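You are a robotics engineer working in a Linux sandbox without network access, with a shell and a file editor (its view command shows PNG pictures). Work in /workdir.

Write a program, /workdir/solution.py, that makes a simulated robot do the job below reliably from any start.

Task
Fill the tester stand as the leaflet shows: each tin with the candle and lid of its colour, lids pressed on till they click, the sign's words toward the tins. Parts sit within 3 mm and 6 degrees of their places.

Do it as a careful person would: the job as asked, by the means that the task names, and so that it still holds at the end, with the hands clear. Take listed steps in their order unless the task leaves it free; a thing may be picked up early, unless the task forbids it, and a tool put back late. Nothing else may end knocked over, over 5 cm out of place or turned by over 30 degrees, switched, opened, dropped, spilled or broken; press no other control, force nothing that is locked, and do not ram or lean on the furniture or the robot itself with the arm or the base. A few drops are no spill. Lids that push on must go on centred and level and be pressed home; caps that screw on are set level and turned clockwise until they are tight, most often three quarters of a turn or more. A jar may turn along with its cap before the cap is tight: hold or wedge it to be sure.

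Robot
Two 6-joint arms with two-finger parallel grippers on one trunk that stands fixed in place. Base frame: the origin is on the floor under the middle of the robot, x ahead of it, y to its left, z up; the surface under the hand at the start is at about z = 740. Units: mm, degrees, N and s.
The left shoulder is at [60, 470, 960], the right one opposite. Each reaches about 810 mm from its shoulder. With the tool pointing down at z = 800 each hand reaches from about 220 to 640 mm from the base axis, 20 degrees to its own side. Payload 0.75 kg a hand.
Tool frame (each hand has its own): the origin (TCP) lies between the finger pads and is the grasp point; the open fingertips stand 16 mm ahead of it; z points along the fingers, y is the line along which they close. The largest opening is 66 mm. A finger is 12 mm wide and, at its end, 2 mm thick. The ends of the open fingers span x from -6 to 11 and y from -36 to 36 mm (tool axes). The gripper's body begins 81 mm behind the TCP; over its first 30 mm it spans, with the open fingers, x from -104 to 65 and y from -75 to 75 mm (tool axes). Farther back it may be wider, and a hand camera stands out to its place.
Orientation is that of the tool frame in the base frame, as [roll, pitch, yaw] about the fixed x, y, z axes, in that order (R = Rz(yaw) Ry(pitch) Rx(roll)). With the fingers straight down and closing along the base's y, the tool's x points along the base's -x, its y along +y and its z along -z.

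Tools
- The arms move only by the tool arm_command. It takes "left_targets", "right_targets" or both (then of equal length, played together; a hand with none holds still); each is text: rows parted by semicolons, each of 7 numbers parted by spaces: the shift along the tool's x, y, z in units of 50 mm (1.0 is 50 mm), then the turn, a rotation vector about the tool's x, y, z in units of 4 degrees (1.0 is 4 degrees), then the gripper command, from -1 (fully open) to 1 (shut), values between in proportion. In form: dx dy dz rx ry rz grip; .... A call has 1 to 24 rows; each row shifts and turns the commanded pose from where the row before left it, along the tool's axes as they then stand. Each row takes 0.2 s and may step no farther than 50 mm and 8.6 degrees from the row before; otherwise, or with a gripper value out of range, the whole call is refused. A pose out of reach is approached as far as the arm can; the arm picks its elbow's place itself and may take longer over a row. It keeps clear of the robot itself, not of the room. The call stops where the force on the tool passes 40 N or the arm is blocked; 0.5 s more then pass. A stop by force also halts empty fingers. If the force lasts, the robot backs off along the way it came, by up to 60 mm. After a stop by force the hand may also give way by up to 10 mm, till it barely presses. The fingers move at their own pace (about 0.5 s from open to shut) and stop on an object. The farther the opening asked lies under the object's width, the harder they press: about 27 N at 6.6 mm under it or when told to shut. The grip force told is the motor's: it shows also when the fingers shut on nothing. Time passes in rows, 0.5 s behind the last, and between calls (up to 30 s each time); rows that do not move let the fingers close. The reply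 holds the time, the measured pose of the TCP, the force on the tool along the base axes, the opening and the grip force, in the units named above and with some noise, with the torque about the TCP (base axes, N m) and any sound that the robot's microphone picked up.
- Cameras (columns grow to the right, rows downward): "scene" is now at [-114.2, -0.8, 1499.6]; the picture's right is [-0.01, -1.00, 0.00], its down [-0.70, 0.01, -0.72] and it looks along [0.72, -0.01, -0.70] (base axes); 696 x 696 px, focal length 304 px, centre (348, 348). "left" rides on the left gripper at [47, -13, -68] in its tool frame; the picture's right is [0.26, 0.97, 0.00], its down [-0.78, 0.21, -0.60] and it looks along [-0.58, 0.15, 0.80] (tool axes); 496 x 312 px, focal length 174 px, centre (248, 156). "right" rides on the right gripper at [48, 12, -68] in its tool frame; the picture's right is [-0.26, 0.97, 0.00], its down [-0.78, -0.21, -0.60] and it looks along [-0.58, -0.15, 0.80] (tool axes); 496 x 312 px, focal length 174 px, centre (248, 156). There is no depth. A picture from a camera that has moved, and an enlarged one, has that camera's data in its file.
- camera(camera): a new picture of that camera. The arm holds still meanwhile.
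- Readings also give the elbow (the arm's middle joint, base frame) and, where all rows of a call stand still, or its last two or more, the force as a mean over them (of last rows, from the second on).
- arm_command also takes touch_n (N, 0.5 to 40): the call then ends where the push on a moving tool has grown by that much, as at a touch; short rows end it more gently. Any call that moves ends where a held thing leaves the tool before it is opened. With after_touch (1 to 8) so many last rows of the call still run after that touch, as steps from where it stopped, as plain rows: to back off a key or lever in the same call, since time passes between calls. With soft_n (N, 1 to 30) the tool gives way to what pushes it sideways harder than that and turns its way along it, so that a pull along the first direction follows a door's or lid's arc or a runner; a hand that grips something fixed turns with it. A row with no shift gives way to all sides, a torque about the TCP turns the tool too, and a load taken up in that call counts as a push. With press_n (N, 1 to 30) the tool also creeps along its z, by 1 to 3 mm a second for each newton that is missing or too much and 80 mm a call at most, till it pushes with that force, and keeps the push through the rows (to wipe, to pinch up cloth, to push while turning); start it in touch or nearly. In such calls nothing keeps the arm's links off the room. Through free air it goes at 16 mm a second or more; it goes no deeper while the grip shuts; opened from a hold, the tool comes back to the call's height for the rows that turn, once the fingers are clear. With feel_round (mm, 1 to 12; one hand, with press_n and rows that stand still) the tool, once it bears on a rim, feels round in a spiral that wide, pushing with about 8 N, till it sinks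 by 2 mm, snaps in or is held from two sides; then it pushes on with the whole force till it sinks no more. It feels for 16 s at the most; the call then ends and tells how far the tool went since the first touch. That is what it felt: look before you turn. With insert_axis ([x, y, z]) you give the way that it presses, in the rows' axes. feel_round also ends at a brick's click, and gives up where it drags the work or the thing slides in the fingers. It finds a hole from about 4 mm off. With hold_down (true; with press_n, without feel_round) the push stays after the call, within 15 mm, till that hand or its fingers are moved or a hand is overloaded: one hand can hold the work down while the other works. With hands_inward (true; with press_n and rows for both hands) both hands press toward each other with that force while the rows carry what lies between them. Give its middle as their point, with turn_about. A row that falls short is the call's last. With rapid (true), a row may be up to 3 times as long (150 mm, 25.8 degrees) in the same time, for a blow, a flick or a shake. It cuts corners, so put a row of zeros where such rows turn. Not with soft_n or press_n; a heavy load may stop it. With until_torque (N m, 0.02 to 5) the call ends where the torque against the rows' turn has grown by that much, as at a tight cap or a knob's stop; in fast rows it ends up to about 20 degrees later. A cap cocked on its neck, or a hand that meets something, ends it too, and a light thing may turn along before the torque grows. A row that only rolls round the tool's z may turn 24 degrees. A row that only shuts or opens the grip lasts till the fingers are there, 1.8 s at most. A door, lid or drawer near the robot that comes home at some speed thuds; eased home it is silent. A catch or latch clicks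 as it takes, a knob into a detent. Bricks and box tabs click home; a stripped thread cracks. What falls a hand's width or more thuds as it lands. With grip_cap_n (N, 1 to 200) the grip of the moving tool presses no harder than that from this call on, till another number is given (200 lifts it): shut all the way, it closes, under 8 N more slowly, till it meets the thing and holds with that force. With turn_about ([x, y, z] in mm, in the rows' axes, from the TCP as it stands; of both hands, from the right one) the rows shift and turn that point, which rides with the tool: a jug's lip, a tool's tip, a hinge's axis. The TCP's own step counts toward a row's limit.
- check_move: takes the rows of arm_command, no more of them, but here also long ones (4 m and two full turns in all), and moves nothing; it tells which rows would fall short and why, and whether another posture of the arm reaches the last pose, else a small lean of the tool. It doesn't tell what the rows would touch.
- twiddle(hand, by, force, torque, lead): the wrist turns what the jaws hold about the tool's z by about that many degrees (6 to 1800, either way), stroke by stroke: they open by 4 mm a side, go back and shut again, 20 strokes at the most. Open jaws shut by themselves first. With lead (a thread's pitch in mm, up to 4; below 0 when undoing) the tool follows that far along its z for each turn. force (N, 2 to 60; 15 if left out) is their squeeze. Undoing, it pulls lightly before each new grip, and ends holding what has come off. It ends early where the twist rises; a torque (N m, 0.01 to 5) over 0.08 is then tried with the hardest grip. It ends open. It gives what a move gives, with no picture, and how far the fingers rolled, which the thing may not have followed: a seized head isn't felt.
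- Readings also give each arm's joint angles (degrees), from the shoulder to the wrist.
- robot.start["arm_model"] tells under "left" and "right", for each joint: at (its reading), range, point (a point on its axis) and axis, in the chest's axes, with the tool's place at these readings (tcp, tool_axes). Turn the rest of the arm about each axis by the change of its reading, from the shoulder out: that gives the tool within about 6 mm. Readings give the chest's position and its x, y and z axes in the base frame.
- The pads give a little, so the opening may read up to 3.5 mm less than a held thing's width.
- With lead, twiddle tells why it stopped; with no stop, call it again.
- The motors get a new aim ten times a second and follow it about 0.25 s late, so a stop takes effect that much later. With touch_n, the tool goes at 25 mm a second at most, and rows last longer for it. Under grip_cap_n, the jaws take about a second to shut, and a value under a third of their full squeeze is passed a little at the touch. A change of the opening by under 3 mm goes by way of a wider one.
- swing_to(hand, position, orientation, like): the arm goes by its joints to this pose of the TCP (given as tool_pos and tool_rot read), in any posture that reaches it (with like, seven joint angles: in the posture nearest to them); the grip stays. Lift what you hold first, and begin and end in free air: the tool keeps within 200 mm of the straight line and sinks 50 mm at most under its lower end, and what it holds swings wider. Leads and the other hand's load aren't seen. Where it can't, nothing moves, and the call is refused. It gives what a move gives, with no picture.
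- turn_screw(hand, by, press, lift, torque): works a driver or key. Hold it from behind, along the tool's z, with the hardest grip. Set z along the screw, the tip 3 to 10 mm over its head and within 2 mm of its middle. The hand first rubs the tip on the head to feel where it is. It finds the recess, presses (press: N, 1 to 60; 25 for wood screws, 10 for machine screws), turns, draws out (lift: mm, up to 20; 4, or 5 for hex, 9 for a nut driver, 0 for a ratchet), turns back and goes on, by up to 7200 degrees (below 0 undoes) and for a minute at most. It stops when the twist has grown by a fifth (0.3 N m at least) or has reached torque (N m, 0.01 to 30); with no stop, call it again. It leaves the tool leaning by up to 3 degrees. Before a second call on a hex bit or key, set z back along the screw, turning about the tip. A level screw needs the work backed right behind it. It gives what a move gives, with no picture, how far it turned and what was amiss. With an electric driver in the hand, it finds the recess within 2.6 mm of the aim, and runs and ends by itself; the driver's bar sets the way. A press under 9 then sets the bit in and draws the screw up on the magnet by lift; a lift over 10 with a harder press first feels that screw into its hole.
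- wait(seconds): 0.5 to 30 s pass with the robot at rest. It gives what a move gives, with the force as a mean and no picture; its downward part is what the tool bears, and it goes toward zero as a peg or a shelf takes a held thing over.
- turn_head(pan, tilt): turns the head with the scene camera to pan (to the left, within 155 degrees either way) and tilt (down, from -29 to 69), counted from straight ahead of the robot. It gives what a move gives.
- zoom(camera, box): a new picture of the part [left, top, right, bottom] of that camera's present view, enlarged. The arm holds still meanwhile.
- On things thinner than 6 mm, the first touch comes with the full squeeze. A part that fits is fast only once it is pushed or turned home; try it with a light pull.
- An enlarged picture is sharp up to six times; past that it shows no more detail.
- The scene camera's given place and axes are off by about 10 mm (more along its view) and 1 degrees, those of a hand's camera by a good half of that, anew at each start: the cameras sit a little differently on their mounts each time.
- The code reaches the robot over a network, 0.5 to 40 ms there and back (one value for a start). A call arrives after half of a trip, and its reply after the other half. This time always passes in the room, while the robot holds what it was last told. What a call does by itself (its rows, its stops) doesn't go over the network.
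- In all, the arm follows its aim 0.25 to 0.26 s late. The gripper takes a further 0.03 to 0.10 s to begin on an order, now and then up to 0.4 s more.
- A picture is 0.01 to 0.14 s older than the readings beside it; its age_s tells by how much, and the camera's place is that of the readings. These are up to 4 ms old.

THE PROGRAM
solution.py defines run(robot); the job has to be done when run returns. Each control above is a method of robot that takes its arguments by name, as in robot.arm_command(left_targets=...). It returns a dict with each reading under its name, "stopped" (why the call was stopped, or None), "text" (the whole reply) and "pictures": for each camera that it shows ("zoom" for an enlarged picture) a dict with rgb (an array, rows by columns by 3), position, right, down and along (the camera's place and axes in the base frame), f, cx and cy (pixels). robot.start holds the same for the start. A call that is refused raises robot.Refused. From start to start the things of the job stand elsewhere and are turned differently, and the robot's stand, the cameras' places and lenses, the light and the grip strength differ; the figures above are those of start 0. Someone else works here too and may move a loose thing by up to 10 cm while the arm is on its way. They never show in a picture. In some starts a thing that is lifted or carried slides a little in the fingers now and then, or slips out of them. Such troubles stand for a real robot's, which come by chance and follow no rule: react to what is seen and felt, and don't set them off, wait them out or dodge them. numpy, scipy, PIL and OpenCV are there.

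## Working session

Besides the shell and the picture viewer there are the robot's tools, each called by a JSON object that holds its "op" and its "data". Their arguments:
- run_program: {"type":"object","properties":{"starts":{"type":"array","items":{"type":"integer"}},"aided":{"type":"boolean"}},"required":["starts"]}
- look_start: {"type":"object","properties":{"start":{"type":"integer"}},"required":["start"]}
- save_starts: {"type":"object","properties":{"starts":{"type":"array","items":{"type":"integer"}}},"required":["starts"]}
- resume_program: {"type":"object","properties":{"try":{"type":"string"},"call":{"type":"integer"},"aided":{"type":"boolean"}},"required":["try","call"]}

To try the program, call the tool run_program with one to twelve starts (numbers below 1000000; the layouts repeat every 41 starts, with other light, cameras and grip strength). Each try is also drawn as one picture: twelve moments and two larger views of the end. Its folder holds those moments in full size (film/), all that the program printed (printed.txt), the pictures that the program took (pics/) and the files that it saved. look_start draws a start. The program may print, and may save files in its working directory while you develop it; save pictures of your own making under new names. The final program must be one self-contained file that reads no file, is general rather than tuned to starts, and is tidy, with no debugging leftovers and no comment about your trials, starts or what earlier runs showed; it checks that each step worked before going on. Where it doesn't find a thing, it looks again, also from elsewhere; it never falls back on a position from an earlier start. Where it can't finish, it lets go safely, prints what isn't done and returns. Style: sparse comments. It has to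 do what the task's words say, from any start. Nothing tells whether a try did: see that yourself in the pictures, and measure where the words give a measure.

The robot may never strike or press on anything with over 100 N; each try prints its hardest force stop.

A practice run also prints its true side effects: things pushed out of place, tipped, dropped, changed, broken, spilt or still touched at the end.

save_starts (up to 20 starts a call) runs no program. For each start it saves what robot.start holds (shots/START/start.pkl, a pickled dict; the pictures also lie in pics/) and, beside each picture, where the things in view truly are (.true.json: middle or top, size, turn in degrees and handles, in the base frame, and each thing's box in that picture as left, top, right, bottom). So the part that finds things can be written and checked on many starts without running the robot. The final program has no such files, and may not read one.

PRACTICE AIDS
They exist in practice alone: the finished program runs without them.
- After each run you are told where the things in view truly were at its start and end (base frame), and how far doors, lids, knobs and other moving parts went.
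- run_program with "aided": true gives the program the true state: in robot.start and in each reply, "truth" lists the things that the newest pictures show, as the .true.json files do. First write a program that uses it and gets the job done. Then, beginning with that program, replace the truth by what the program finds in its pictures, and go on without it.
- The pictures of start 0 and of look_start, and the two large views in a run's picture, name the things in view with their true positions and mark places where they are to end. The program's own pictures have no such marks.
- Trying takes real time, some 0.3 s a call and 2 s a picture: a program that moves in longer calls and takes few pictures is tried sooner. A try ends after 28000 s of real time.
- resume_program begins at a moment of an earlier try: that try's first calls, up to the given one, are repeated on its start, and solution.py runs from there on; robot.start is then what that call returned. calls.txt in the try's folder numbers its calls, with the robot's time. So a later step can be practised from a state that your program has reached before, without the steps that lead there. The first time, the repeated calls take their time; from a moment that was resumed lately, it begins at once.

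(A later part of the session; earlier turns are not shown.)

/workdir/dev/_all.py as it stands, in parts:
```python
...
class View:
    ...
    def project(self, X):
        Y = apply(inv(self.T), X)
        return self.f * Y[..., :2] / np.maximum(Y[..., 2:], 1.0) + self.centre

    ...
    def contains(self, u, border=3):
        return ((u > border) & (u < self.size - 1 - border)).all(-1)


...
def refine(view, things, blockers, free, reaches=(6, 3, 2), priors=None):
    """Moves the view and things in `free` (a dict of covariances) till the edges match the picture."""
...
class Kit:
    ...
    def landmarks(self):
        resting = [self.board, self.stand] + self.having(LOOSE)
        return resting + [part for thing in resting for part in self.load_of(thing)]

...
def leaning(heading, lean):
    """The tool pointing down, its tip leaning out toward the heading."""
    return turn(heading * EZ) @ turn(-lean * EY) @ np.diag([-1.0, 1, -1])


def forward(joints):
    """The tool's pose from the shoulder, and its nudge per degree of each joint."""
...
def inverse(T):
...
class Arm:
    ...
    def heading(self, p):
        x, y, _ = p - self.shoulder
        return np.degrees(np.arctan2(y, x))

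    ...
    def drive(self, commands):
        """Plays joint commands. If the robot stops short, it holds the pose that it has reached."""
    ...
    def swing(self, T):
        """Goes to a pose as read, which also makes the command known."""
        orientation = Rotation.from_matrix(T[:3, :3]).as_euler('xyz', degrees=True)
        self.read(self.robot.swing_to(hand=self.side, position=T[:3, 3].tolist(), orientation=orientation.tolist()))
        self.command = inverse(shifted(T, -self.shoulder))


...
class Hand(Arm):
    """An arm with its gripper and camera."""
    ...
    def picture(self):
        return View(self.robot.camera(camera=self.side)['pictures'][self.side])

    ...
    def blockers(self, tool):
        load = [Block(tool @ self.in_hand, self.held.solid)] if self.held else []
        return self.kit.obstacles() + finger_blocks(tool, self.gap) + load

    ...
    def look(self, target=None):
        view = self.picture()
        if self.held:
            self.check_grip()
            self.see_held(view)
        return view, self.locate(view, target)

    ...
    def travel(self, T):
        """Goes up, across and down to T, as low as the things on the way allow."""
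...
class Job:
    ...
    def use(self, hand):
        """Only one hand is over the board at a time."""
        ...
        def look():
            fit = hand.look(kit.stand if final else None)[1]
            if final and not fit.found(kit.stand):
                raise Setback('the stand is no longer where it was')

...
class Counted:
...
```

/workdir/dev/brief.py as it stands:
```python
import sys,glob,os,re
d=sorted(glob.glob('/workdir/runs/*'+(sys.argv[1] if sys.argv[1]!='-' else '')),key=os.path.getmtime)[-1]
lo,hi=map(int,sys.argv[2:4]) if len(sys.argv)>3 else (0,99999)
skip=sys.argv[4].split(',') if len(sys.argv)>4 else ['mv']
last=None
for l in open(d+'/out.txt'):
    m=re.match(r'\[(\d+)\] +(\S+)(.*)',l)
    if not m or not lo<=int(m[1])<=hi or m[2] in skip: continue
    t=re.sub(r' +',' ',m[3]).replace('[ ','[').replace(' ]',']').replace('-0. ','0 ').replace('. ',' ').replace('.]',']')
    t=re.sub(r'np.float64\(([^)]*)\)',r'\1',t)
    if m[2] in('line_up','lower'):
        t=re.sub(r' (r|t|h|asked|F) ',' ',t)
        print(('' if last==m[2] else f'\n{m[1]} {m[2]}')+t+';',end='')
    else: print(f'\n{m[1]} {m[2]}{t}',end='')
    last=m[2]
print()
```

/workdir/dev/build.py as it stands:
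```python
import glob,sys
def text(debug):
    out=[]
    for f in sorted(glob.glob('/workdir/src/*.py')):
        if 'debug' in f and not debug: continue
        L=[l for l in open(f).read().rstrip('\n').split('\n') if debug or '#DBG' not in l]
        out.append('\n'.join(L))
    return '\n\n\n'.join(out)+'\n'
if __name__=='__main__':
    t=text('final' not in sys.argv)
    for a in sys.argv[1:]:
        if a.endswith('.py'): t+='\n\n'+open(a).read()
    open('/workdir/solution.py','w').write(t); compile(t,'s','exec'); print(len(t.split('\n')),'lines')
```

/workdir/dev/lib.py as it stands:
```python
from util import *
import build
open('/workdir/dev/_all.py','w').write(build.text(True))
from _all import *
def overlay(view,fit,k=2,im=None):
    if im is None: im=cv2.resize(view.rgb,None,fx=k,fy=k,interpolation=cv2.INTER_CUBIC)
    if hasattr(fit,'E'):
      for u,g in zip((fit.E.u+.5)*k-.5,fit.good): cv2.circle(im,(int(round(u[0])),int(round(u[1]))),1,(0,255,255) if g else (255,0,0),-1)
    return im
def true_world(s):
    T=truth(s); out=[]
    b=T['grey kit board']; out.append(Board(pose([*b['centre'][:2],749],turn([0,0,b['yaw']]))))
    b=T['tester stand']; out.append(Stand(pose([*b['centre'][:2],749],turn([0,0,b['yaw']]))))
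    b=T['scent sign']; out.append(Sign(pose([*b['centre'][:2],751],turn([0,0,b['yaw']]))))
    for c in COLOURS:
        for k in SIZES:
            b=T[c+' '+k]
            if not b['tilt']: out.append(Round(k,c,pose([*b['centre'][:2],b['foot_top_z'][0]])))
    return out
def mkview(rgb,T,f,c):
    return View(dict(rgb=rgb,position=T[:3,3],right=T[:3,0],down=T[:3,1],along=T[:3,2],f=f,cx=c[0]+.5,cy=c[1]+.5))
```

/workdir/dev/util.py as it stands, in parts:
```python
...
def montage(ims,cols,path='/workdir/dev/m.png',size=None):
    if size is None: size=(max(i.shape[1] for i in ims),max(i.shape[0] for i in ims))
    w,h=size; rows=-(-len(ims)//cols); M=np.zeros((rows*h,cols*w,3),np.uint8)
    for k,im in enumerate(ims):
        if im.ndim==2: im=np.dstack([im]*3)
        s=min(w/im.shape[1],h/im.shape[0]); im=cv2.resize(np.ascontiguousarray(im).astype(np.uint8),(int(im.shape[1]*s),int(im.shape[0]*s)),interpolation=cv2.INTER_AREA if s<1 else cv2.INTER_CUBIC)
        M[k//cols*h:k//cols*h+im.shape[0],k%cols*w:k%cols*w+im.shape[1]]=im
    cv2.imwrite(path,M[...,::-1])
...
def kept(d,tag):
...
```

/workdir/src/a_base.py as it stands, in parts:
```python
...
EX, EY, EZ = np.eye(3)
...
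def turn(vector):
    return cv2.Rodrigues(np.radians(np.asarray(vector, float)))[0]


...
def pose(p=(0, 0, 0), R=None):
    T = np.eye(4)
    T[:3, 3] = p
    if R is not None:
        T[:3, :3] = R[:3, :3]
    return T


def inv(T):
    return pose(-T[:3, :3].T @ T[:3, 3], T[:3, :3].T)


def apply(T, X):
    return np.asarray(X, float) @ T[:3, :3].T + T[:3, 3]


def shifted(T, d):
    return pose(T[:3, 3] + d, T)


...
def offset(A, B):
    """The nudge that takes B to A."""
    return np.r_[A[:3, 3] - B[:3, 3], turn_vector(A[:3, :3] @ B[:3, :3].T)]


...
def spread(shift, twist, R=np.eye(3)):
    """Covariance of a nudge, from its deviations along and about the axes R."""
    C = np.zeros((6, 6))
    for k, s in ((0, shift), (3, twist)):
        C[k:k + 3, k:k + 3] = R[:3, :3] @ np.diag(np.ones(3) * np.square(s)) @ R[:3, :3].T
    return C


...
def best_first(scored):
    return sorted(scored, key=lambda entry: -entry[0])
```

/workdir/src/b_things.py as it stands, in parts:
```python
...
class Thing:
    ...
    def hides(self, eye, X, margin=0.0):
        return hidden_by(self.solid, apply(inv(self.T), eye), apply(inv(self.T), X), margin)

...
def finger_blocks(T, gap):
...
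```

{"op": "run_program", "data": {"starts": [2,3,20,24], "aided": true}}

```text
start 2: the program ran to its end; ended at 64 s after 54 calls; force stops 0; side effects: none; picture: runs/019_start2/film.png
truly, at the start (base frame, mm): tester stand middle [490.0, 30.0, 761.0], turned -90.0 degrees; pink tester tin middle [696.0, 297.0, 758.0], turned 65.0 degrees; pink tester candle middle [536.0, 406.0, 755.0], turned 156.0 degrees; purple tester tin middle [517.0, 293.0, 767.0], turned -105.0 degrees; purple tester candle middle [352.0, 132.0, 764.0], turned 178.0 degrees; green tester tin middle [590.0, 166.0, 767.0], turned -101.0 degrees; green tester candle middle [316.0, 322.0, 760.0], turned -132.0 degrees; scent sign middle [415.0, -138.0, 786.0], turned -90.0 degrees; pink tester lid middle [329.0, 41.0, 754.0], turned -131.0 degrees; purple tester lid middle [470.0, -150.0, 755.0], turned -5.0 degrees; green tester lid middle [336.0, -176.0, 755.0], turned 129.0 degrees; grey kit board middle [465.0, 30.0, 752.0], turned -90.0 degrees
truly, at the end (base frame, mm): tester stand middle [490.0, 30.0, 761.0], turned -90.0 degrees; pink tester tin middle [696.0, 297.0, 758.0], turned 65.0 degrees; pink tester candle middle [536.0, 406.0, 755.0], turned 156.0 degrees; purple tester tin middle [517.0, 293.0, 767.0], turned -105.0 degrees; purple tester candle middle [352.0, 132.0, 764.0], turned 178.0 degrees; green tester tin middle [590.0, 166.0, 767.0], turned -101.0 degrees; green tester candle middle [316.0, 322.0, 760.0], turned -132.0 degrees; scent sign middle [526.0, 30.0, 794.0], turned -90.0 degrees; pink tester lid middle [329.0, 41.0, 754.0], turned -131.0 degrees; purple tester lid middle [470.0, -150.0, 755.0], turned -5.0 degrees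; green tester lid middle [336.0, -176.0, 755.0], turned 129.0 degrees; brown shipping carton left bottom flap middle [340.0, -660.0, 749.0], turned to 0.0 degrees (shut 90.0, open 0.0); brown shipping carton front bottom flap middle [336.0, -695.0, 742.0], turned to 0.0 degrees (shut 90.0, open 0.0); brown shipping carton left wall middle [430.0, -660.0, 749.0], turned to 2.0 degrees (shut 90.0, open 0.0); brown shipping carton middle [430.0, -695.0, 742.0], turned -90.0 degrees; purple t-shirt middle [515.0, 702.0, 773.0], its own corners (two of the hem, then the upper outer ends) [[489.0, 658.0, 775.0], [480.0, 681.0, 741.0], [522.0, 742.0, 741.0], [540.0, 585.0, 751.0]], the middle of its top edge [578.0, 695.0, 742.0], 18% lying open
truly, parts that move: brown shipping carton left bottom flap turns from 90 (shut) to 0 (open) degrees: 0 at the start, 0 to 0 on the way, 0 at the end; brown shipping carton front bottom flap turns from 90 (shut) to 0 (open) degrees: 0 at the start, 0 to 0 on the way, 0 at the end; brown shipping carton left wall turns from 90 (shut) to 0 (open) degrees: 2 at the start, 2 to 2 on the way, 2 at the end; brown shipping carton left top flap turns from 90 (shut) to 0 (open) degrees: 0 at the start, 0 to 0 on the way, 0 at the end
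the sign does not sit in its place
the sign is not in sight
the sign is not in sight
the sign is not in sight
the sign is not in sight
the sign is not in sight
the sign is not in sight
not done: ['pink tin', 'purple tin', 'green tin', 'pink candle', 'purple candle', 'green candle', 'pink lid', 'purple lid', 'green lid', 'sign']

start 3: the program ran to its end; ended at 146 s after 111 calls; force stops 0; side effects: none; picture: runs/019_start3/film.png
truly, at the start (base frame, mm): tester stand middle [540.0, -20.0, 761.0], turned -90.0 degrees; pink tester tin middle [417.0, 79.0, 767.0], turned -77.0 degrees; pink tester candle middle [334.0, 160.0, 755.0], turned 7.0 degrees; purple tester tin middle [633.0, -95.0, 767.0], turned 173.0 degrees; purple tester candle middle [610.0, 289.0, 764.0], turned -165.0 degrees; green tester tin middle [639.0, 194.0, 767.0], turned 148.0 degrees; green tester candle middle [502.0, 309.0, 760.0], turned -132.0 degrees; scent sign middle [465.0, -188.0, 786.0], turned -90.0 degrees; pink tester lid middle [448.0, -383.0, 746.0], turned -102.0 degrees; purple tester lid middle [435.0, -43.0, 755.0], turned 35.0 degrees; green tester lid middle [371.0, -157.0, 752.0], turned 75.0 degrees; grey kit board middle [515.0, -20.0, 752.0], turned -90.0 degrees
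truly, at the end (base frame, mm): tester stand middle [535.0, -24.0, 761.0], turned -90.0 degrees; pink tester tin middle [417.0, 79.0, 767.0], turned -77.0 degrees; pink tester candle middle [334.0, 160.0, 755.0], turned 7.0 degrees; purple tester tin middle [633.0, -95.0, 767.0], turned 173.0 degrees; purple tester candle middle [610.0, 289.0, 764.0], turned -165.0 degrees; green tester tin middle [639.0, 194.0, 767.0], turned 148.0 degrees; green tester candle middle [502.0, 309.0, 760.0], turned -132.0 degrees; scent sign middle [571.0, -25.0, 794.0], turned -90.0 degrees; pink tester lid middle [448.0, -383.0, 746.0], turned -102.0 degrees; purple tester lid middle [435.0, -43.0, 755.0], turned 35.0 degrees; green tester lid middle [371.0, -157.0, 752.0], turned 75.0 degrees; brown shipping carton left bottom flap middle [390.0, -710.0, 749.0], turned to 0.0 degrees (shut 90.0, open 0.0); brown shipping carton front bottom flap middle [386.0, -745.0, 742.0], turned to 0.0 degrees (shut 90.0, open 0.0); brown shipping carton left wall middle [480.0, -710.0, 749.0], turned to 2.0 degrees (shut 90.0, open 0.0); purple t-shirt middle [565.0, 652.0, 773.0], its own corners (two of the hem, then the upper outer ends) [[539.0, 608.0, 775.0], [530.0, 631.0, 741.0], [572.0, 692.0, 741.0], [590.0, 535.0, 751.0]], the middle of its top edge [628.0, 645.0, 742.0], 18% lying open; brown shipping carton left top flap middle [570.0, -710.0, 749.0], turned to 0.0 degrees (shut 90.0, open 0.0)
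truly, parts that move: brown shipping carton left bottom flap turns from 90 (shut) to 0 (open) degrees: 0 at the start, 0 to 0 on the way, 0 at the end; brown shipping carton front bottom flap turns from 90 (shut) to 0 (open) degrees: 0 at the start, 0 to 0 on the way, 0 at the end; brown shipping carton left wall turns from 90 (shut) to 0 (open) degrees: 2 at the start, 2 to 2 on the way, 2 at the end; brown shipping carton left top flap turns from 90 (shut) to 0 (open) degrees: 0 at the start, 0 to 0 on the way, 0 at the end
the sign does not sit in its place
no hand can take the sign to its place
no hand can take the sign to its place
not done: ['pink tin', 'purple tin', 'green tin', 'pink candle', 'purple candle', 'green candle', 'pink lid', 'purple lid', 'green lid', 'sign']

start 20: the program ran to its end; ended at 355 s after 317 calls; force stops 0; side effects: none; picture: runs/019_start20/film.png
truly, at the start (base frame, mm): tester stand middle [550.0, -8.0, 761.0], turned 21.0 degrees; pink tester tin middle [657.0, 158.0, 764.0], turned 179.0 degrees; pink tester candle middle [625.0, 287.0, 764.0], turned 33.0 degrees; purple tester tin middle [361.0, 218.0, 763.0], turned 131.0 degrees; purple tester candle middle [495.0, 456.0, 755.0], turned -120.0 degrees; green tester tin middle [525.0, 263.0, 767.0], turned 103.0 degrees; green tester candle middle [336.0, 59.0, 755.0], turned -175.0 degrees; scent sign middle [465.0, -138.0, 786.0], turned -90.0 degrees; pink tester lid middle [469.0, -211.0, 755.0], turned -178.0 degrees; purple tester lid middle [536.0, 132.0, 755.0], turned -140.0 degrees; green tester lid middle [516.0, -366.0, 746.0], turned -150.0 degrees; grey kit board middle [515.0, 30.0, 752.0], turned -90.0 degrees
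truly, at the end (base frame, mm): tester stand middle [547.0, -11.0, 761.0], turned 22.0 degrees; pink tester tin middle [657.0, 158.0, 764.0], turned 179.0 degrees; pink tester candle middle [625.0, 287.0, 764.0], turned 33.0 degrees; purple tester tin middle [361.0, 218.0, 763.0], turned 131.0 degrees; purple tester candle middle [495.0, 456.0, 755.0], turned -120.0 degrees; green tester tin middle [525.0, 263.0, 767.0], turned 103.0 degrees; green tester candle middle [336.0, 59.0, 755.0], turned -175.0 degrees; scent sign middle [534.0, 22.0, 794.0], turned 22.0 degrees; pink tester lid middle [469.0, -211.0, 755.0], turned -178.0 degrees; purple tester lid middle [536.0, 132.0, 755.0], turned -140.0 degrees; green tester lid middle [516.0, -366.0, 746.0], turned -150.0 degrees; brown shipping carton left bottom flap middle [390.0, -660.0, 749.0], turned to 0.0 degrees (shut 90.0, open 0.0); brown shipping carton front bottom flap middle [386.0, -695.0, 742.0], turned to 0.0 degrees (shut 90.0, open 0.0); brown shipping carton left wall middle [480.0, -660.0, 749.0], turned to 2.0 degrees (shut 90.0, open 0.0); brown shipping carton middle [480.0, -695.0, 742.0], turned -90.0 degrees; purple t-shirt middle [565.0, 702.0, 773.0], its own corners (two of the hem, then the upper outer ends) [[539.0, 658.0, 775.0], [530.0, 681.0, 741.0], [572.0, 742.0, 741.0], [590.0, 585.0, 751.0]], the middle of its top edge [628.0, 695.0, 742.0], 18% lying open
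truly, parts that move: brown shipping carton left bottom flap turns from 90 (shut) to 0 (open) degrees: 0 at the start, 0 to 0 on the way, 0 at the end; brown shipping carton front bottom flap turns from 90 (shut) to 0 (open) degrees: 0 at the start, 0 to 0 on the way, 0 at the end; brown shipping carton left wall turns from 90 (shut) to 0 (open) degrees: 2 at the start, 2 to 2 on the way, 2 at the end
the sign does not go in
the sign does not sit in its place
the sign does not go in
the sign does not sit in its place
the sign does not sit in its place
the sign does not sit in its place
not done: ['pink tin', 'purple tin', 'green tin', 'pink candle', 'purple candle', 'green candle', 'pink lid', 'purple lid', 'green lid', 'sign']

start 24: the program ran to its end; ended at 16 s after 13 calls; force stops 0; side effects: none; picture: runs/019_start24/film.png
truly, at the start (base frame, mm): tester stand middle [540.0, 30.0, 761.0], turned -90.0 degrees; pink tester tin middle [340.0, 200.0, 758.0], turned -5.0 degrees; pink tester candle middle [448.0, 210.0, 764.0], turned 63.0 degrees; purple tester tin middle [606.0, 357.0, 763.0], turned -24.0 degrees; purple tester candle middle [406.0, 71.0, 764.0], turned 5.0 degrees; green tester tin middle [510.0, 410.0, 758.0], turned 159.0 degrees; green tester candle middle [624.0, 203.0, 764.0], turned -43.0 degrees; scent sign middle [465.0, -138.0, 786.0], turned -90.0 degrees; pink tester lid middle [423.0, -44.0, 755.0], turned -179.0 degrees; purple tester lid middle [479.0, -224.0, 755.0], turned 101.0 degrees; green tester lid middle [611.0, -244.0, 755.0], turned -164.0 degrees; grey kit board middle [515.0, 30.0, 752.0], turned -90.0 degrees
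truly, at the end (base frame, mm): tester stand middle [540.0, 30.0, 761.0], turned -90.0 degrees; pink tester tin middle [340.0, 200.0, 758.0], turned -5.0 degrees; pink tester candle middle [448.0, 210.0, 764.0], turned 63.0 degrees; purple tester tin middle [606.0, 357.0, 763.0], turned -24.0 degrees; purple tester candle middle [406.0, 71.0, 764.0], turned 5.0 degrees; green tester tin middle [510.0, 410.0, 758.0], turned 159.0 degrees; green tester candle middle [624.0, 203.0, 764.0], turned -43.0 degrees; scent sign middle [465.0, -138.0, 786.0], turned -90.0 degrees; pink tester lid middle [423.0, -44.0, 755.0], turned -179.0 degrees; purple tester lid middle [479.0, -224.0, 755.0], turned 101.0 degrees; green tester lid middle [611.0, -244.0, 755.0], turned -164.0 degrees; brown shipping carton left bottom flap middle [390.0, -660.0, 749.0], turned to 0.0 degrees (shut 90.0, open 0.0); brown shipping carton front bottom flap middle [386.0, -695.0, 742.0], turned to 0.0 degrees (shut 90.0, open 0.0); brown shipping carton left wall middle [480.0, -660.0, 749.0], turned to 2.0 degrees (shut 90.0, open 0.0); purple t-shirt middle [565.0, 702.0, 773.0], its own corners (two of the hem, then the upper outer ends) [[539.0, 658.0, 775.0], [530.0, 681.0, 741.0], [572.0, 742.0, 741.0], [590.0, 585.0, 751.0]], the middle of its top edge [628.0, 695.0, 742.0], 18% lying open; brown shipping carton back bottom flap middle [386.0, -865.0, 752.0], turned to 0.0 degrees (shut 90.0, open 0.0)
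truly, parts that move: brown shipping carton left bottom flap turns from 90 (shut) to 0 (open) degrees: 0 at the start, 0 to 0 on the way, 0 at the end; brown shipping carton front bottom flap turns from 90 (shut) to 0 (open) degrees: 0 at the start, 0 to 0 on the way, 0 at the end; brown shipping carton left wall turns from 90 (shut) to 0 (open) degrees: 2 at the start, 2 to 2 on the way, 2 at the end; brown shipping carton back bottom flap turns from 90 (shut) to 0 (open) degrees: 0 at the start, 0 to 0 on the way, 0 at the end
no hand can take the sign to its place
no hand can take the sign to its place
no hand can take the sign to its place
no hand can take the sign to its place
no hand can take the sign to its place
no hand can take the sign to its place
no hand can take the sign to its place
not done: ['pink tin', 'purple tin', 'green tin', 'pink candle', 'purple candle', 'green candle', 'pink lid', 'purple lid', 'green lid', 'sign']
```

```bash
cd /workdir; for s in 2 3 20 24; do echo "== $s"; python3 dev/brief.py 019_start$s 5 130 mv,mount,survey,like,look,line_up,inspect | cut -c1-260; done
```

```text
== 2

5 found purple lid 0.89 [475 -137 755] 0
11 PICK sign left 45
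23 gripped 2.9 [-2.35 0 0.48]
25 held [-0.2 -0.3 0.4 0.1 -0.3 -1] [0.74, 0.74] loose [-0.9 0 2.2 0.1 -1.3 -0.6]
25 PUT sign True
27 held [-0.5 0.1 0.3 0 -0.1 -0.2] [0.84, 0.8] loose [-1 0.4 2.1 -0.3 -2.1 0.2]
29 held [-0.1 0 0.2 0 -0.2 0] [0.76, 0.74] loose [-0.2 0.1 1.5 0 -0.9 0.3]
35 lower -1.0 1.0 5.1 5.6 1.6; -0.3 -0.1 0.4 1.6 0.4; 0.3 0.4 -2.4 -3.1 3.1; 0.7 0.5 -2.4 -4.7 4.4; 0.8 0.4 -2.5 -6.3 3.9;
40 lowered -2.5 
43 CHECK sign True [1.3 0.4 -5.1] 0.4
43 SETBACK the sign does not sit in its place
47 gone sign 0.1702127659574468
47 SETBACK the sign is not in sight
48 SETBACK the sign is not in sight
49 SETBACK the sign is not in sight
50 SETBACK the sign is not in sight
51 SETBACK the sign is not in sight
52 SETBACK the sign is not in sight
== 3

11 PICK sign right 50
22 gripped 55.0 [-0.08 0 0.06]
24 held [0.7 -0.3 -0.5 0.2 -0.2 0.2] [0.96, 0.92] loose [0.8 -0.3 -0.6 0.7 0.1 0.4]
24 PUT sign True
26 held [0 0 0 0.1 0.3 0] [0.92, 0.89] loose [0.1 -0.1 -0.1 0.7 0.6 0.3]
28 held [0.1 0 -0.1 0.1 0.2 0] [0.85, 0.82] loose [0.1 0 -0.1 0.4 0.3 0.2]
30 lower 1.4 0.3 12.6 10.3 0.1; 1.3 0.0 8.6 6.8 0.1; 0.9 -1.0 7.1 3.3 2.1; 2.0 -2.8 6.6 -0.2 6.1;
34 lowered 6.6 
37 held [0.3 0 -0.4 0 0.6 -0] [0.75, 0.69] loose [0.3 0 -0.4 0.3 0.7 0.1]
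39 lower -0.8 -0.1 9.3 10.7 0.3; 0.9 -0.8 7.7 5.8 3.4; 1.3 -1.6 6.8 2.3 3.5;
42 lowered 6.8 
45 held [0 0 0.1 0.1 0.1 0.1] [0.87, 0.86] loose [-0.1 0 0.1 0.3 0 0.2]
48 lower 0.0 -0.0 9.1 9.0 0.3; 0.6 -0.7 7.2 5.5 1.9; 1.0 -1.0 6.9 2.0 3.2;
51 lowered 6.9 
54 held [0 0 0 0 -0.1 0] [0.72, 0.68] loose [-0.1 0 0.1 0.3 -0.1 0.1]
57 lower -0.2 -0.4 10.4 10.2 -0.9; 0.4 -0.1 7.9 6.7 -1.4; 1.3 -0.8 7.3 3.2 0.9; 1.7 -1.6 7.0 -0.3 4.3;
61 lowered 7.0 
64 held [0.1 0 -0.2 0.1 0.2 0.1] [0.92, 0.89] loose [0.1 0 -0.2 0.3 0.3 0.2]
67 lower 0.2 0.4 8.3 8.2 0.3; 0.7 -0.6 7.4 4.7 1.2; -0.1 -2.0 1.3 1.2 -0.2; -0.1 -1.9 -0.5 -2.3 0.3; -0.3 -2.1 -3.8 -5.8 1.2;
71 lowered -3.8 
74 CHECK sign True [0.2 0.2 -5.5] 0.2
74 SETBACK the sign does not sit in its place
78 gone sign 0.34637964774951074
78 found sign 0.27 [582 -19 784] 0
78 PICK sign right 50
84 SETBACK no hand can take the sign to its place
88 gone sign 0.2641843971631206
88 found sign 0.28 [582 -19 784] 0
88 PICK sign right 50
94 SETBACK no hand can take the sign to its place
98 gone sign 0.2736185383244207
98 found sign 0.26 [582 -19 784] 0
98 PICK sign right 50
104 PICK sign right 55
110 gone sign 0.2638095238095238
== 20

11 PICK sign right 10
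23 gripped 2.9 [-0.13 0 -0.36]
25 held [-0.2 0.1 0.2 0 -0.1 -0.1] [0.68, 0.63, 0.54] loose [-1.1 -0.1 1.4 0 -0.6 -0.2]
25 PUT sign False
28 held [-0.2 0 0.1 -0.1 0 0.1] [0.66, 0.64, 0.56] loose [0.5 0.1 1.6 -0.4 0.9 0.1]
30 held [-0.1 0.1 0.1 0 -0.1 -0.1] [0.67, 0.64, 0.54] loose [-1.4 -0.1 0.6 0 -1 -0.3]
33 lower 0.2 -0.2 12.9 11.9 2.7; 0.6 -0.6 12.7 8.4 5.7;
35 lowered 12.7 
38 held [-0.2 0 0.1 0 -0.1 -0.1] [0.67, 0.64, 0.54] loose [-1.2 -0.1 0.7 0 -0.8 -0.3]
41 lower 0.9 0.1 14.4 13.2 -0.2; 1.6 -0.1 13.5 9.7 4.6;
43 lowered 13.5 
46 held [-0.1 0 0.1 0 0 -0.1] [0.67, 0.63, 0.52] loose [-0.6 -0.1 0.6 0 -0.3 -0.1]
49 lower -0.2 0.1 13.5 12.9 1.6; 0.5 -0.4 13.6 9.4 5.8;
51 lowered 13.6 
54 held [-0.1 0 0.1 0 -0.1 -0.1] [0.67, 0.62, 0.52] loose [-0.6 -0.1 0.5 0 -0.4 -0.2]
57 lower 0.6 -0.0 13.5 12.7 2.1; 1.2 -0.0 13.4 9.2 5.5;
59 lowered 13.4 
62 held [-0.1 0.1 0.1 0 0 -0.2] [0.69, 0.65, 0.61] loose [-0.4 0 0.3 0 -0.2 -0.2]
66 lower -0.4 -0.6 12.3 12.4 2.9; -0.4 -1.7 11.6 8.8 9.3;
68 lowered 11.6 
69 SETBACK the sign does not go in
73 PUT sign False
76 held [-0.2 -0.1 0 0 0 0.2] [0.67, 0.64, 0.53] loose [-1.1 -0.2 0 0.1 -0.8 0]
78 held [-0.1 0 0 0 -0.1 0.1] [0.67, 0.64, 0.54] loose [-1 -0.2 0 0.1 -0.8 -0]
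81 lower -0.9 0.1 13.0 12.8 1.7; -0.0 -0.6 13.1 9.3 5.4;
83 lowered 13.1 
86 held [0 0 0.1 0 -0.1 -0.1] [0.66, 0.63, 0.55] loose [-0.7 -0.1 0.1 0.2 -0.6 -0.2]
89 lower 0.2 -0.2 13.3 12.9 3.1; 0.7 -0.4 13.2 9.4 6.7;
91 lowered 13.2 
94 held [-0.1 0.1 0 0 0 -0.3] [0.66, 0.63, 0.55] loose [-0.5 0 0 0.1 -0.3 -0.2]
97 lower -0.2 0.4 12.8 11.8 1.8; 1.3 0.1 12.9 8.3 4.6;
99 lowered 12.9 
102 held [-0.1 0 0 0 0 -0.1] [0.68, 0.64, 0.59] loose [-0.6 0 -0.2 0.1 -0.4 -0.2]
105 lower -0.7 -1.1 12.2 12.2 1.6; -0.1 -1.7 12.3 8.7 5.0;
107 lowered 12.3 
110 held [1.8 0.4 0.7 -0.4 1.5 -0.1] [0.69, 0.72] loose [1.8 0.4 0.7 -0.4 1.5 -0.1]
113 lower 0.1 0.3 12.0 12.1 1.2; 0.2 -1.1 8.6 8.5 0.3; 0.6 -0.9 6.5 5.0 1.5; -0.4 -0.8 0.9 1.5 1.0; 0.2 -0.8 -1.4 -2.6 2.1; 1.0 -1.2 -1.5 -5.2 4.4;
119 lowered -1.5 
122 PICK sign right 40
== 24

5 SETBACK no hand can take the sign to its place
6 SETBACK no hand can take the sign to its place
7 SETBACK no hand can take the sign to its place
8 SETBACK no hand can take the sign to its place
9 SETBACK no hand can take the sign to its place
10 SETBACK no hand can take the sign to its place
11 SETBACK no hand can take the sign to its place
```

```bash
cd /workdir/dev; python3 brief.py 019_start3 10 45 mv,mount,survey,like,inspect,held | cut -c1-200; python3 brief.py 019_start20 122 165 mv,mount,survey,like,inspect,line_up | cut -c1-200; python3 - <<'E'
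from util import *
import glob
fs=['019_start3/v0028*','019_start3/v0064*','019_start20/v0030*','019_start20/v0140*']
fs=[sorted(glob.glob('../runs/'+f)+glob.glob('../runs/'+f[:-2]+'*'),key=lambda x:f[-6:-1] not in x)[0] for f in fs]; print(fs)
montage([cv2.imread(f)[...,::-1] for f in fs],2,size=(868,546))
E
```

```text
11 look r [0.4 0.2 0.4 0.1 0.1 -0] 433 0.9
11 PICK sign right 50
13 look r [-0.3 0.7 0 0.1 0.5 -0.1] 418 0.89 sign [2.1 0.3 0 0 0 0.2] 79 1.0
15 look r [-0.3 0 -0.2 0.1 0 -0] 431 0.98 sign [0.1 -0.1 0 0 0 -0.2] 94 1.0
15 line_up -0.8 0.5 6.1; -0.8 0.2 -0.3; -0.8 0.2 24.4; 1.2 -0.3 18.1; 1.3 0.7 11.3; 0.4 0.6 4.5; -0.1 0.1 0.3;
21 look r [0.2 -0.8 -0.7 -0.1 -0.2 -0] 433 0.98 sign [0.3 -0.6 0 0 0 0.3] 99 0.97
22 gripped 55.0 [-0.08 0 0.06]
24 look r [0.1 -0.4 -0.2 0.1 0 0] 335 0.99
24 PUT sign True
26 look r [0 0.6 -0.5 -0.1 0 0.1] 284 0.91 stand [0.3 0.4 0 0 0 0.1] 169 1.0
28 look r [0.2 0 -0.2 0 0 -0.1] 334 0.9 stand [0 0.4 0 0 0 -0] 209 0.97
28 line_up -1.1 0.2 5.0; 0.6 0.4 0.8;
30 lower 1.4 0.3 12.6 10.3 0.1; 1.3 0.0 8.6 6.8 0.1; 0.9 -1.0 7.1 3.3 2.1; 2.0 -2.8 6.6 -0.2 6.1;
34 lowered 6.6 
37 look r [0.2 0.7 0.1 0 -0.1 0] 325 0.9 stand [-2.5 -2.7 0 0 0 -0.6] 202 0.98
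37 line_up 3.0 0.8 6.1; 0.7 0.4 1.2;
39 lower -0.8 -0.1 9.3 10.7 0.3; 0.9 -0.8 7.7 5.8 3.4; 1.3 -1.6 6.8 2.3 3.5;
42 lowered 6.8 
45 look r [-0.2 0 -0.2 0 0 -0] 317 0.89 stand [-1.2 -0.5 0 0 0 -0] 195 0.96
45 line_up 0.4 -0.2 7.4;

122 PICK sign right 40
126 look r [-0.8 -1.1 0.2 0.1 -0.2 -0.2] 486 0.85 sign [0.1 0.1 0 0 0 -1.5] 63 0.72
128 look r [0.1 -0.2 -0.1 0 0 0] 433 0.86 sign [-0.1 -0.1 0 0 0 0] 94 0.86
134 look r [0.5 -0.1 0.2 0 0.1 -0] 277 0.9 sign [0.7 2.2 0 0 0 0] 104 0.99
135 gripped 2.8 [-1.34 0 2.25]
137 held [-0.1 0.1 0.1 -0.2 -0.3 0.4] [0.85, 0.85] loose [1.1 0 2.4 -0.2 -1 0.3]
137 look r [-0.7 0 0 0 -0.1 0] 257 0.84
137 PUT sign True
140 held [0 0 0.1 0 0.1 -0.2] [0.84, 0.82] loose [1.6 -0.1 1.9 0 -0.1 -0.1]
140 look r [-0.2 -0.4 -0.6 0.1 0 -0.1] 472 0.96 stand [0 -0.3 -0.1 0.2 0.1 -0.1] 216 0.99
142 held [-0.1 0 0.1 0 0 -0.1] [0.79, 0.78] loose [1.6 0 1.4 0 0.2 -0]
142 look r [-0.2 -0.2 -0.2 0.1 0 0.1] 448 0.98 stand [0 0 -0.1 0.2 -0.1 0.1] 233 1.0
144 lower -0.5 0.3 9.8 10.6 -0.7; 0.2 -0.2 8.4 6.3 1.6; 1.3 -0.6 7.4 2.8 0.5; 1.5 -1.2 2.2 -0.7 -0.0; 0.7 -1.2 -1.8 -4.2 -0.7; 1.5 -0.8 -4.9 -6.4 2.3;
149 lowered -4.9 
152 look r [-0.3 -0.1 0.2 0 0 0] 539 0.94 stand [-0.2 -0.7 -0.8 -0.4 -0.5 0.4] 215 0.98
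152 CHECK sign True [1.3 -0.1 -3.9] 1.0
152 SETBACK the sign does not sit in its place
156 PICK sign right 45
159 look r [0.4 -0.2 0.2 0 0 0.1] 500 0.92 sign [0.7 -0.1 0 0 -0.5 0.2] 76 0.87
161 look r [0.5 -0.2 -0.4 0 0 -0.1] 572 0.97 sign [0.3 0.2 0 0 0 -0.1] 99 0.93
['../runs/019_start3/v0028_r.jpg', '../runs/019_start3/v0064_r.jpg', '../runs/019_start20/v0030_r.jpg', '../runs/019_start20/v0140_r.jpg']
```

View /workdir/dev/m.png

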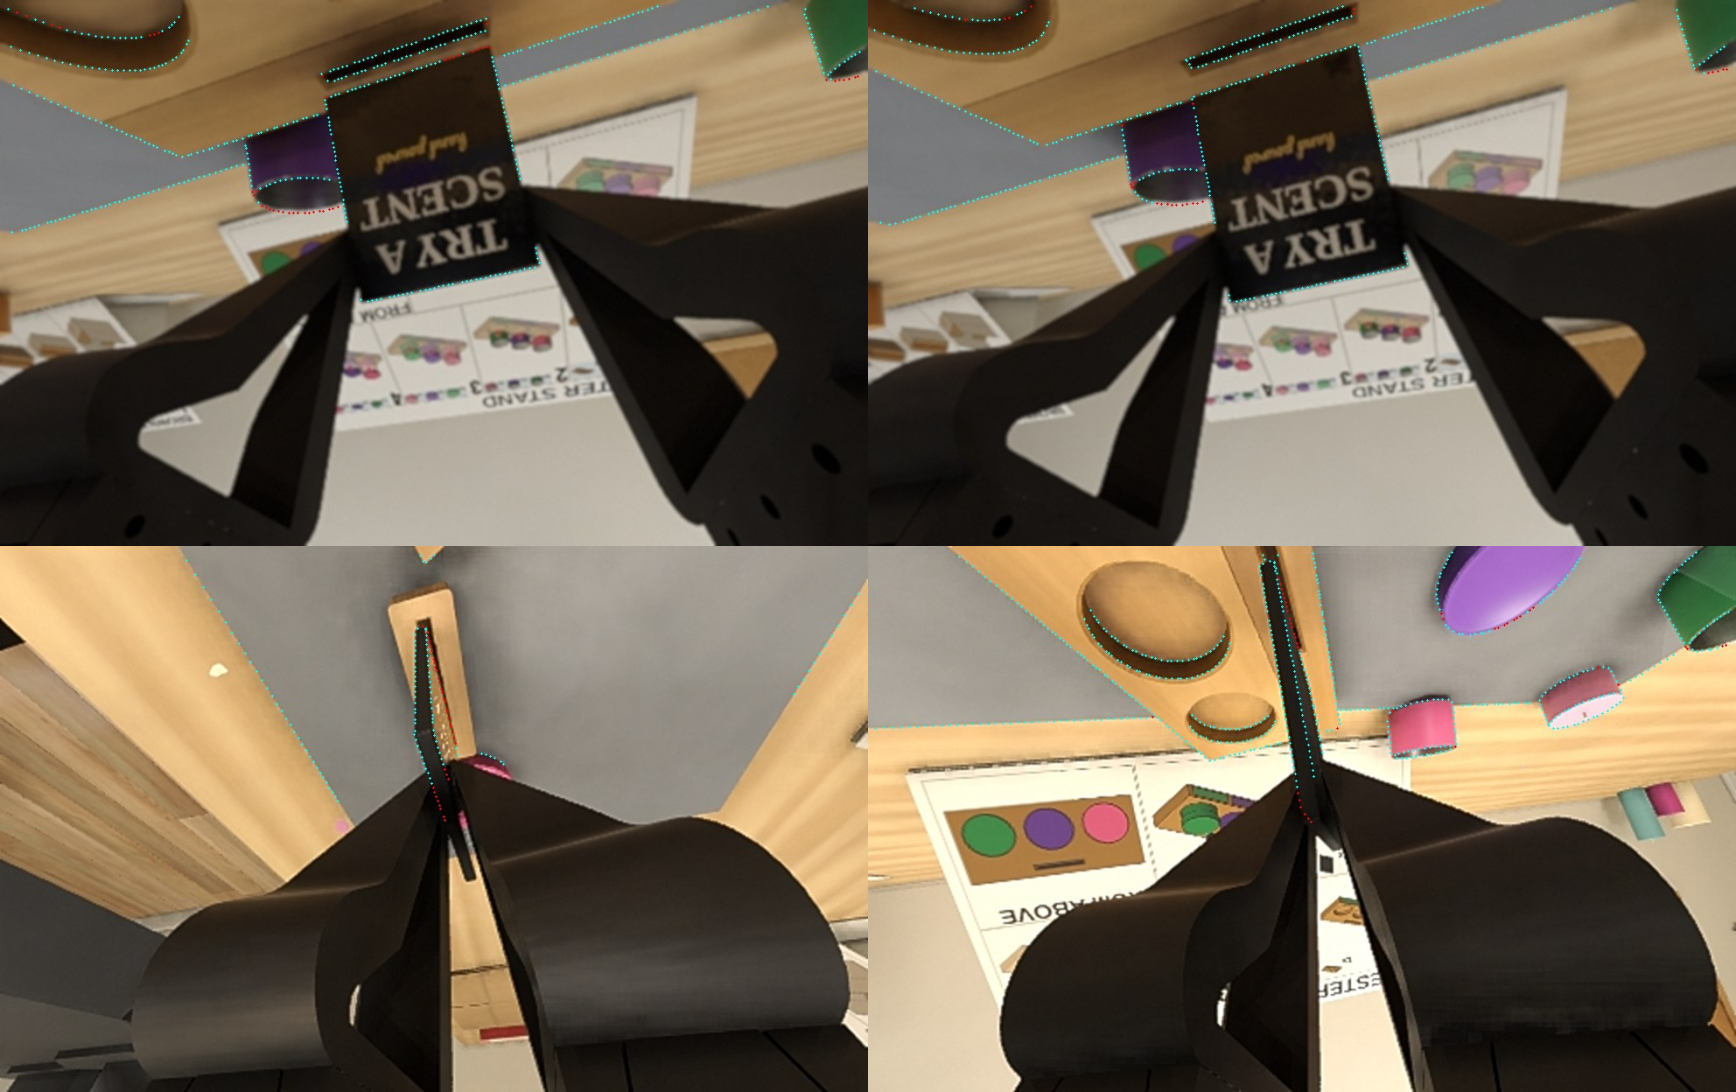

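```bash
cd /workdir/dev; python3 - <<'E'
from lib import *
ims=[]
C=[]
for d in ('018_start*','019_start*'):
  for c,rgb,VT,f,cen,kind,col,state,T,tool,gap,ST in kept(d,'inspect')+[(a[0],a[1],a[9]@a[2],*a[3:]) for a in kept(d,'held')]:
    v=mkview(rgb,VT,f,cen); X=apply(ST,[[-33,36,24],[0,36,24],[33,36,24]]); u=v.project(X)
    if v.contains(u,8).all() and not any(b.hides(VT[:3,3],X,3).any() for b in finger_blocks(tool,gap)):
        C.append((np.ptp(u,axis=0).max(),rgb,u,apply(inv(ST),VT[:3,3])))
C=best_first(C)
for s,rgb,u,e in C[:12:2]:
    m=u.mean(0); M=np.array([[6,0,360-6*m[0]],[0,6,170-6*m[1]]]); im=cv2.warpAffine(rgb,M,(720,340),flags=cv2.INTER_CUBIC); ims.append((255*(im/255)**.6).astype(np.uint8)); print(e)
montage(ims,2)
E
cat > p_arm4.py <<'E'
def run(robot):
    robot=Counted(robot)
    hands=[Hand(robot,s) for s in ('left','right')]
    for h in hands: h.swing(h.home)
    job=Job(robot,hands); h=hands[1]; job.use(h); kit=job.kit
    p=kit.stand.p+[0,0,75]; hd=h.heading(p); h.travel(pose(p,leaning(hd,20))); h.look(kit.stand); R=turn(hd*EZ); T0=h.tool; seen=T0; LOG=[]
    for name,d,seq in (('tan',[0,1.2,0],[1]*4+[-1]*7+[1]*5),('rad',[2.5,0,0],[-1]*2+[1]*6+[-1]*5),('z',[0,0,6],[-1]*2+[1]*7+[-1]*6)):
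        for s in seq:
            h.drive([inverse(shifted(forward(h.command)[0],R@d*s))])
            v=h.picture(); v.T=h.tool@h.mount
            fit=refine(v,kit.landmarks()[:2],h.blockers(h.tool),{v:spread(3,1)},(5,3,2,2,2)); seen=v.T@inv(h.mount)
            P=[4,0,70]; e=(apply(seen,P)-apply(h.tool,P))@R
            print(name,s,'read',((apply(h.tool,P)-apply(T0,P))@R).round(1),'seen-read',e.round(1),(offset(seen,h.tool)[3:]@R).round(1))
E
python3 build.py p_arm4.py
```

```text
[ 21.77 -74.05 125.44]
[-11.69 -58.66 106.05]
[ 45.42 -60.69 114.18]
[ 45.56 -61.14 121.12]
[-88.43  43.13  88.36]
[-37.92 -73.27 121.27]
1643 lines
```

View /workdir/dev/m.png

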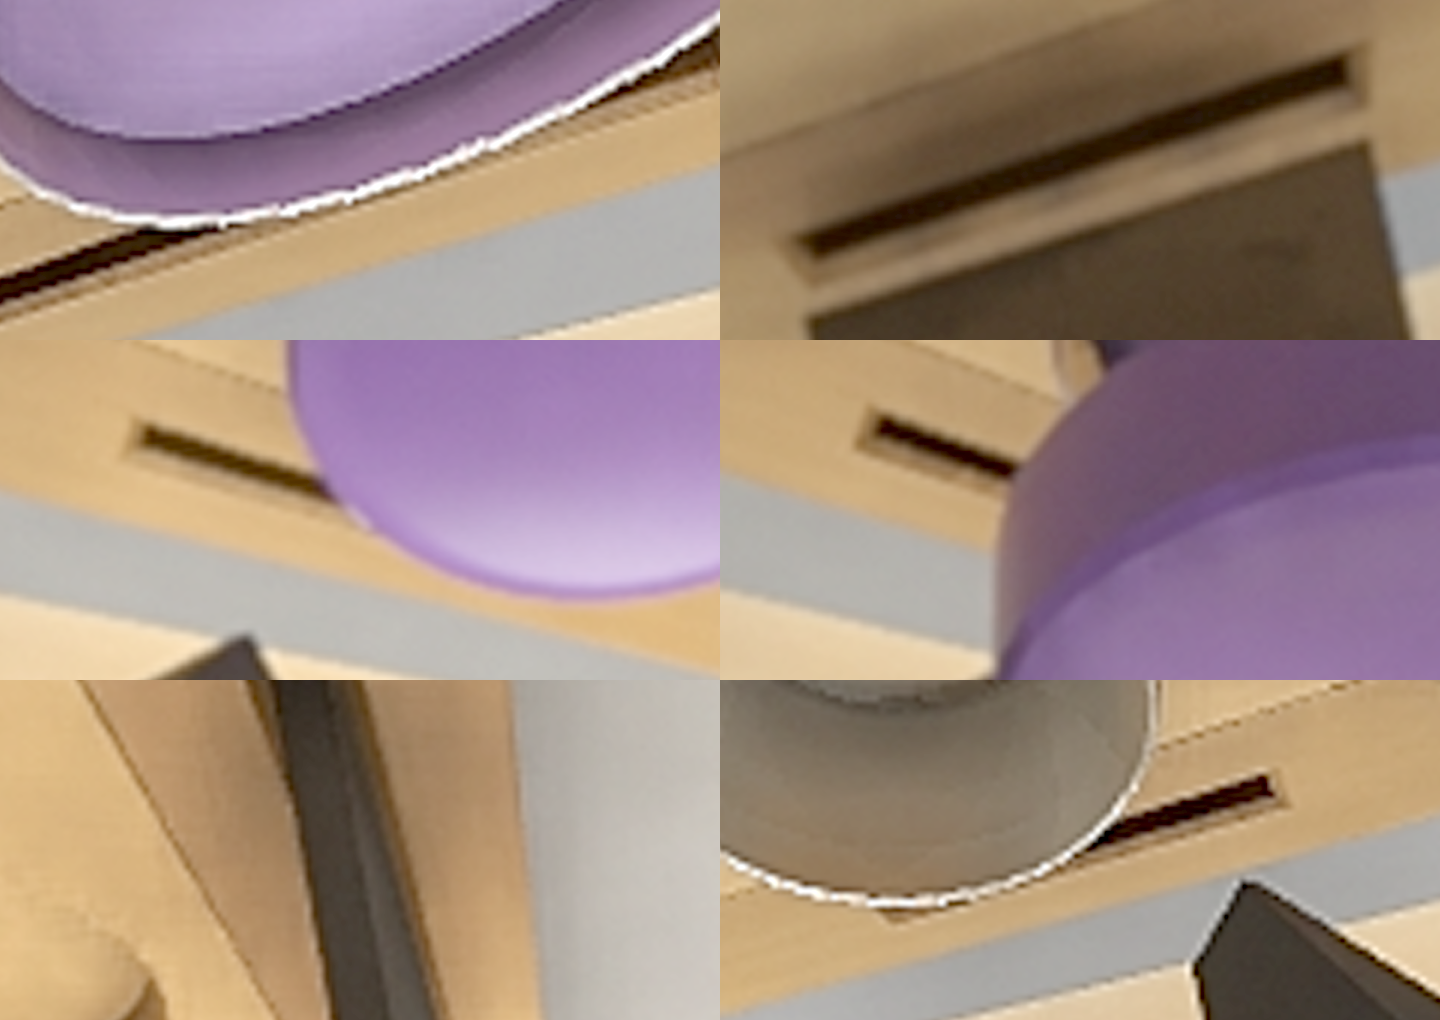

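{"op": "run_program", "data": {"starts": [3], "aided": true}}

```text
start 3: the program ran to its end; ended at 54 s after 100 calls; force stops 0; side effects: none; picture: runs/020_start3/film.png
truly, at the start (base frame, mm): tester stand middle [540.0, -20.0, 761.0], turned -90.0 degrees; pink tester tin middle [417.0, 79.0, 767.0], turned -77.0 degrees; pink tester candle middle [334.0, 160.0, 755.0], turned 7.0 degrees; purple tester tin middle [633.0, -95.0, 767.0], turned 173.0 degrees; purple tester candle middle [610.0, 289.0, 764.0], turned -165.0 degrees; green tester tin middle [639.0, 194.0, 767.0], turned 148.0 degrees; green tester candle middle [502.0, 309.0, 760.0], turned -132.0 degrees; scent sign middle [465.0, -188.0, 786.0], turned -90.0 degrees; pink tester lid middle [448.0, -383.0, 746.0], turned -102.0 degrees; purple tester lid middle [435.0, -43.0, 755.0], turned 35.0 degrees; green tester lid middle [371.0, -157.0, 752.0], turned 75.0 degrees; grey kit board middle [515.0, -20.0, 752.0], turned -90.0 degrees
truly, at the end (base frame, mm): tester stand middle [540.0, -20.0, 761.0], turned -90.0 degrees; pink tester tin middle [417.0, 79.0, 767.0], turned -77.0 degrees; pink tester candle middle [334.0, 160.0, 755.0], turned 7.0 degrees; purple tester tin middle [633.0, -95.0, 767.0], turned 173.0 degrees; purple tester candle middle [610.0, 289.0, 764.0], turned -165.0 degrees; green tester tin middle [639.0, 194.0, 767.0], turned 148.0 degrees; green tester candle middle [502.0, 309.0, 760.0], turned -132.0 degrees; scent sign middle [465.0, -188.0, 786.0], turned -90.0 degrees; pink tester lid middle [448.0, -383.0, 746.0], turned -102.0 degrees; purple tester lid middle [435.0, -43.0, 755.0], turned 35.0 degrees; green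 tester lid middle [371.0, -157.0, 752.0], turned 75.0 degrees; grey kit board middle [515.0, -20.0, 752.0], turned -90.0 degrees; tester stand leaflet middle [826.0, -38.0, 873.0], turned -89.0 degrees; purple t-shirt middle [565.0, 652.0, 773.0], its own corners (two of the hem, then the upper outer ends) [[539.0, 608.0, 775.0], [530.0, 631.0, 741.0], [572.0, 692.0, 741.0], [590.0, 535.0, 751.0]], the middle of its top edge [628.0, 645.0, 742.0], 18% lying open
truly, parts that move: brown shipping carton left bottom flap turns from 90 (shut) to 0 (open) degrees: 0 at the start, 0 to 0 on the way, 0 at the end; brown shipping carton front bottom flap turns from 90 (shut) to 0 (open) degrees: 0 at the start, 0 to 0 on the way, 0 at the end; brown shipping carton left wall turns from 90 (shut) to 0 (open) degrees: 2 at the start, 2 to 2 on the way, 2 at the end
d [ 0.1  0.1 -0.2] [ 0.1 -0.   0. ]
tan -1 read [-2.  -3.9 -4.5] seen-read [ 0.2 -0.1 -0.1] [ 0.1 -0.  -0. ]
tan 1 read [-1.9 -3.8 -4.6] seen-read [ 0.1 -0.3 -0. ] [ 0. -0. -0.]
tan 1 read [-2.  -3.6 -4.8] seen-read [ 0.1 -0.2 -0.1] [ 0.1 -0.  -0. ]
tan 1 read [-2.  -2.5 -4.7] seen-read [-0.   0.1 -0.3] [0.1 0.  0. ]
tan 1 read [-2.  -0.8 -5. ] seen-read [-0.1 -0.  -0.1] [ 0.1 -0.  -0. ]
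tan 1 read [-2.1  1.  -5.1] seen-read [ 0.1  0.1 -0.1] [ 0.1 -0.   0. ]
rad -1 read [ -6.5   1.  -13.8] seen-read [ 0.   0.1 -0.3] [ 0. -0. -0.]
rad -1 read [-13.3   1.  -24.9] seen-read [ 0.3  0.1 -0.6] [-0.1 -0.1 -0.1]
rad 1 read [-10.9   1.3 -21.1] seen-read [ 0.2 -0.1 -0.3] [-0.  -0.1 -0.1]
rad 1 read [-4.   1.4 -8.4] seen-read [ 0.4 -0.2 -0.1] [ 0.  -0.1 -0. ]
rad 1 read [ 0.1  1.3 -4.1] seen-read [ 0.1 -0.  -0.3] [ 0.1 -0.  -0. ]
rad 1 read [ 2.7  1.2 -3.7] seen-read [ 0.  -0.  -0.4] [ 0.1  0.  -0. ]
rad 1 read [ 5.3  1.2 -3.7] seen-read [-0.1  0.  -0.4] [ 0.1  0.  -0. ]
rad 1 read [ 6.7  1.1 -4.1] seen-read [ 0.1  0.  -0.3] [ 0.1 -0.  -0.1]
rad -1 read [  2.2   1.1 -14.6] seen-read [-0.4  0.  -0.7] [ 0.1 -0.  -0. ]
rad -1 read [ -3.7   1.  -26.2] seen-read [-0.1  0.1 -0.5] [ 0.  -0.1 -0.1]
rad -1 read [ -5.7   1.2 -26.6] seen-read [ 0.  -0.  -0.4] [-0.  -0.1 -0. ]
rad -1 read [ -8.5   1.1 -26.7] seen-read [ 0.1  0.1 -0.3] [-0.1 -0.1 -0.1]
rad -1 read [-10.5   1.1 -26.6] seen-read [-0.2  0.1 -0.3] [-0.1  0.  -0.1]
z -1 read [ -9.5   1.2 -26.6] seen-read [-0.3  0.1 -0.3] [-0.  -0.  -0.1]
z -1 read [ -7.8   1.4 -26.5] seen-read [-0.1 -0.1 -0.2] [-0.1 -0.1 -0.1]
z 1 read [ -8.4   1.4 -26.5] seen-read [ 0.  -0.1 -0.3] [-0.1 -0.1 -0.1]
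z 1 read [-10.8   1.2 -26.5] seen-read [-0.1  0.1 -0.4] [-0.1 -0.  -0.1]
z 1 read [-14.    1.4 -26.5] seen-read [-0.  -0.1 -0.6] [-0.1 -0.  -0.1]
z 1 read [-14.4   1.3 -21.6] seen-read [ 0.  -0.  -0.7] [-0.1 -0.  -0.1]
z 1 read [-14.2   1.2 -15.8] seen-read [ 0.3  0.1 -0.6] [-0.  -0.1 -0.1]
z 1 read [-13.4   1.3  -9.3] seen-read [ 0.1  0.  -0.6] [-0. -0.  0.]
z 1 read [-13.9   1.3  -4.8] seen-read [ 0.2 -0.  -0.2] [ 0. -0.  0.]
z -1 read [-11.6   1.4  -4.4] seen-read [-0.2 -0.  -0.1] [0. 0. 0.]
z -1 read [-10.6   1.5  -5.9] seen-read [ 0.2 -0.1 -0.3] [ 0.  -0.1  0. ]
z -1 read [-8.4  1.2 -6.1] seen-read [ 0.2  0.2 -0.4] [ 0.1 -0.1  0. ]
z -1 read [-7.   1.4 -7.6] seen-read [-0.1  0.1 -0.3] [ 0.1 -0.   0. ]
z -1 read [-5.9  1.6 -9.7] seen-read [-0.1 -0.  -0.4] [ 0. -0. -0.]
z -1 read [ -4.1   1.6 -10.3] seen-read [-0.3  0.  -0.4] [0. 0. 0.]
```

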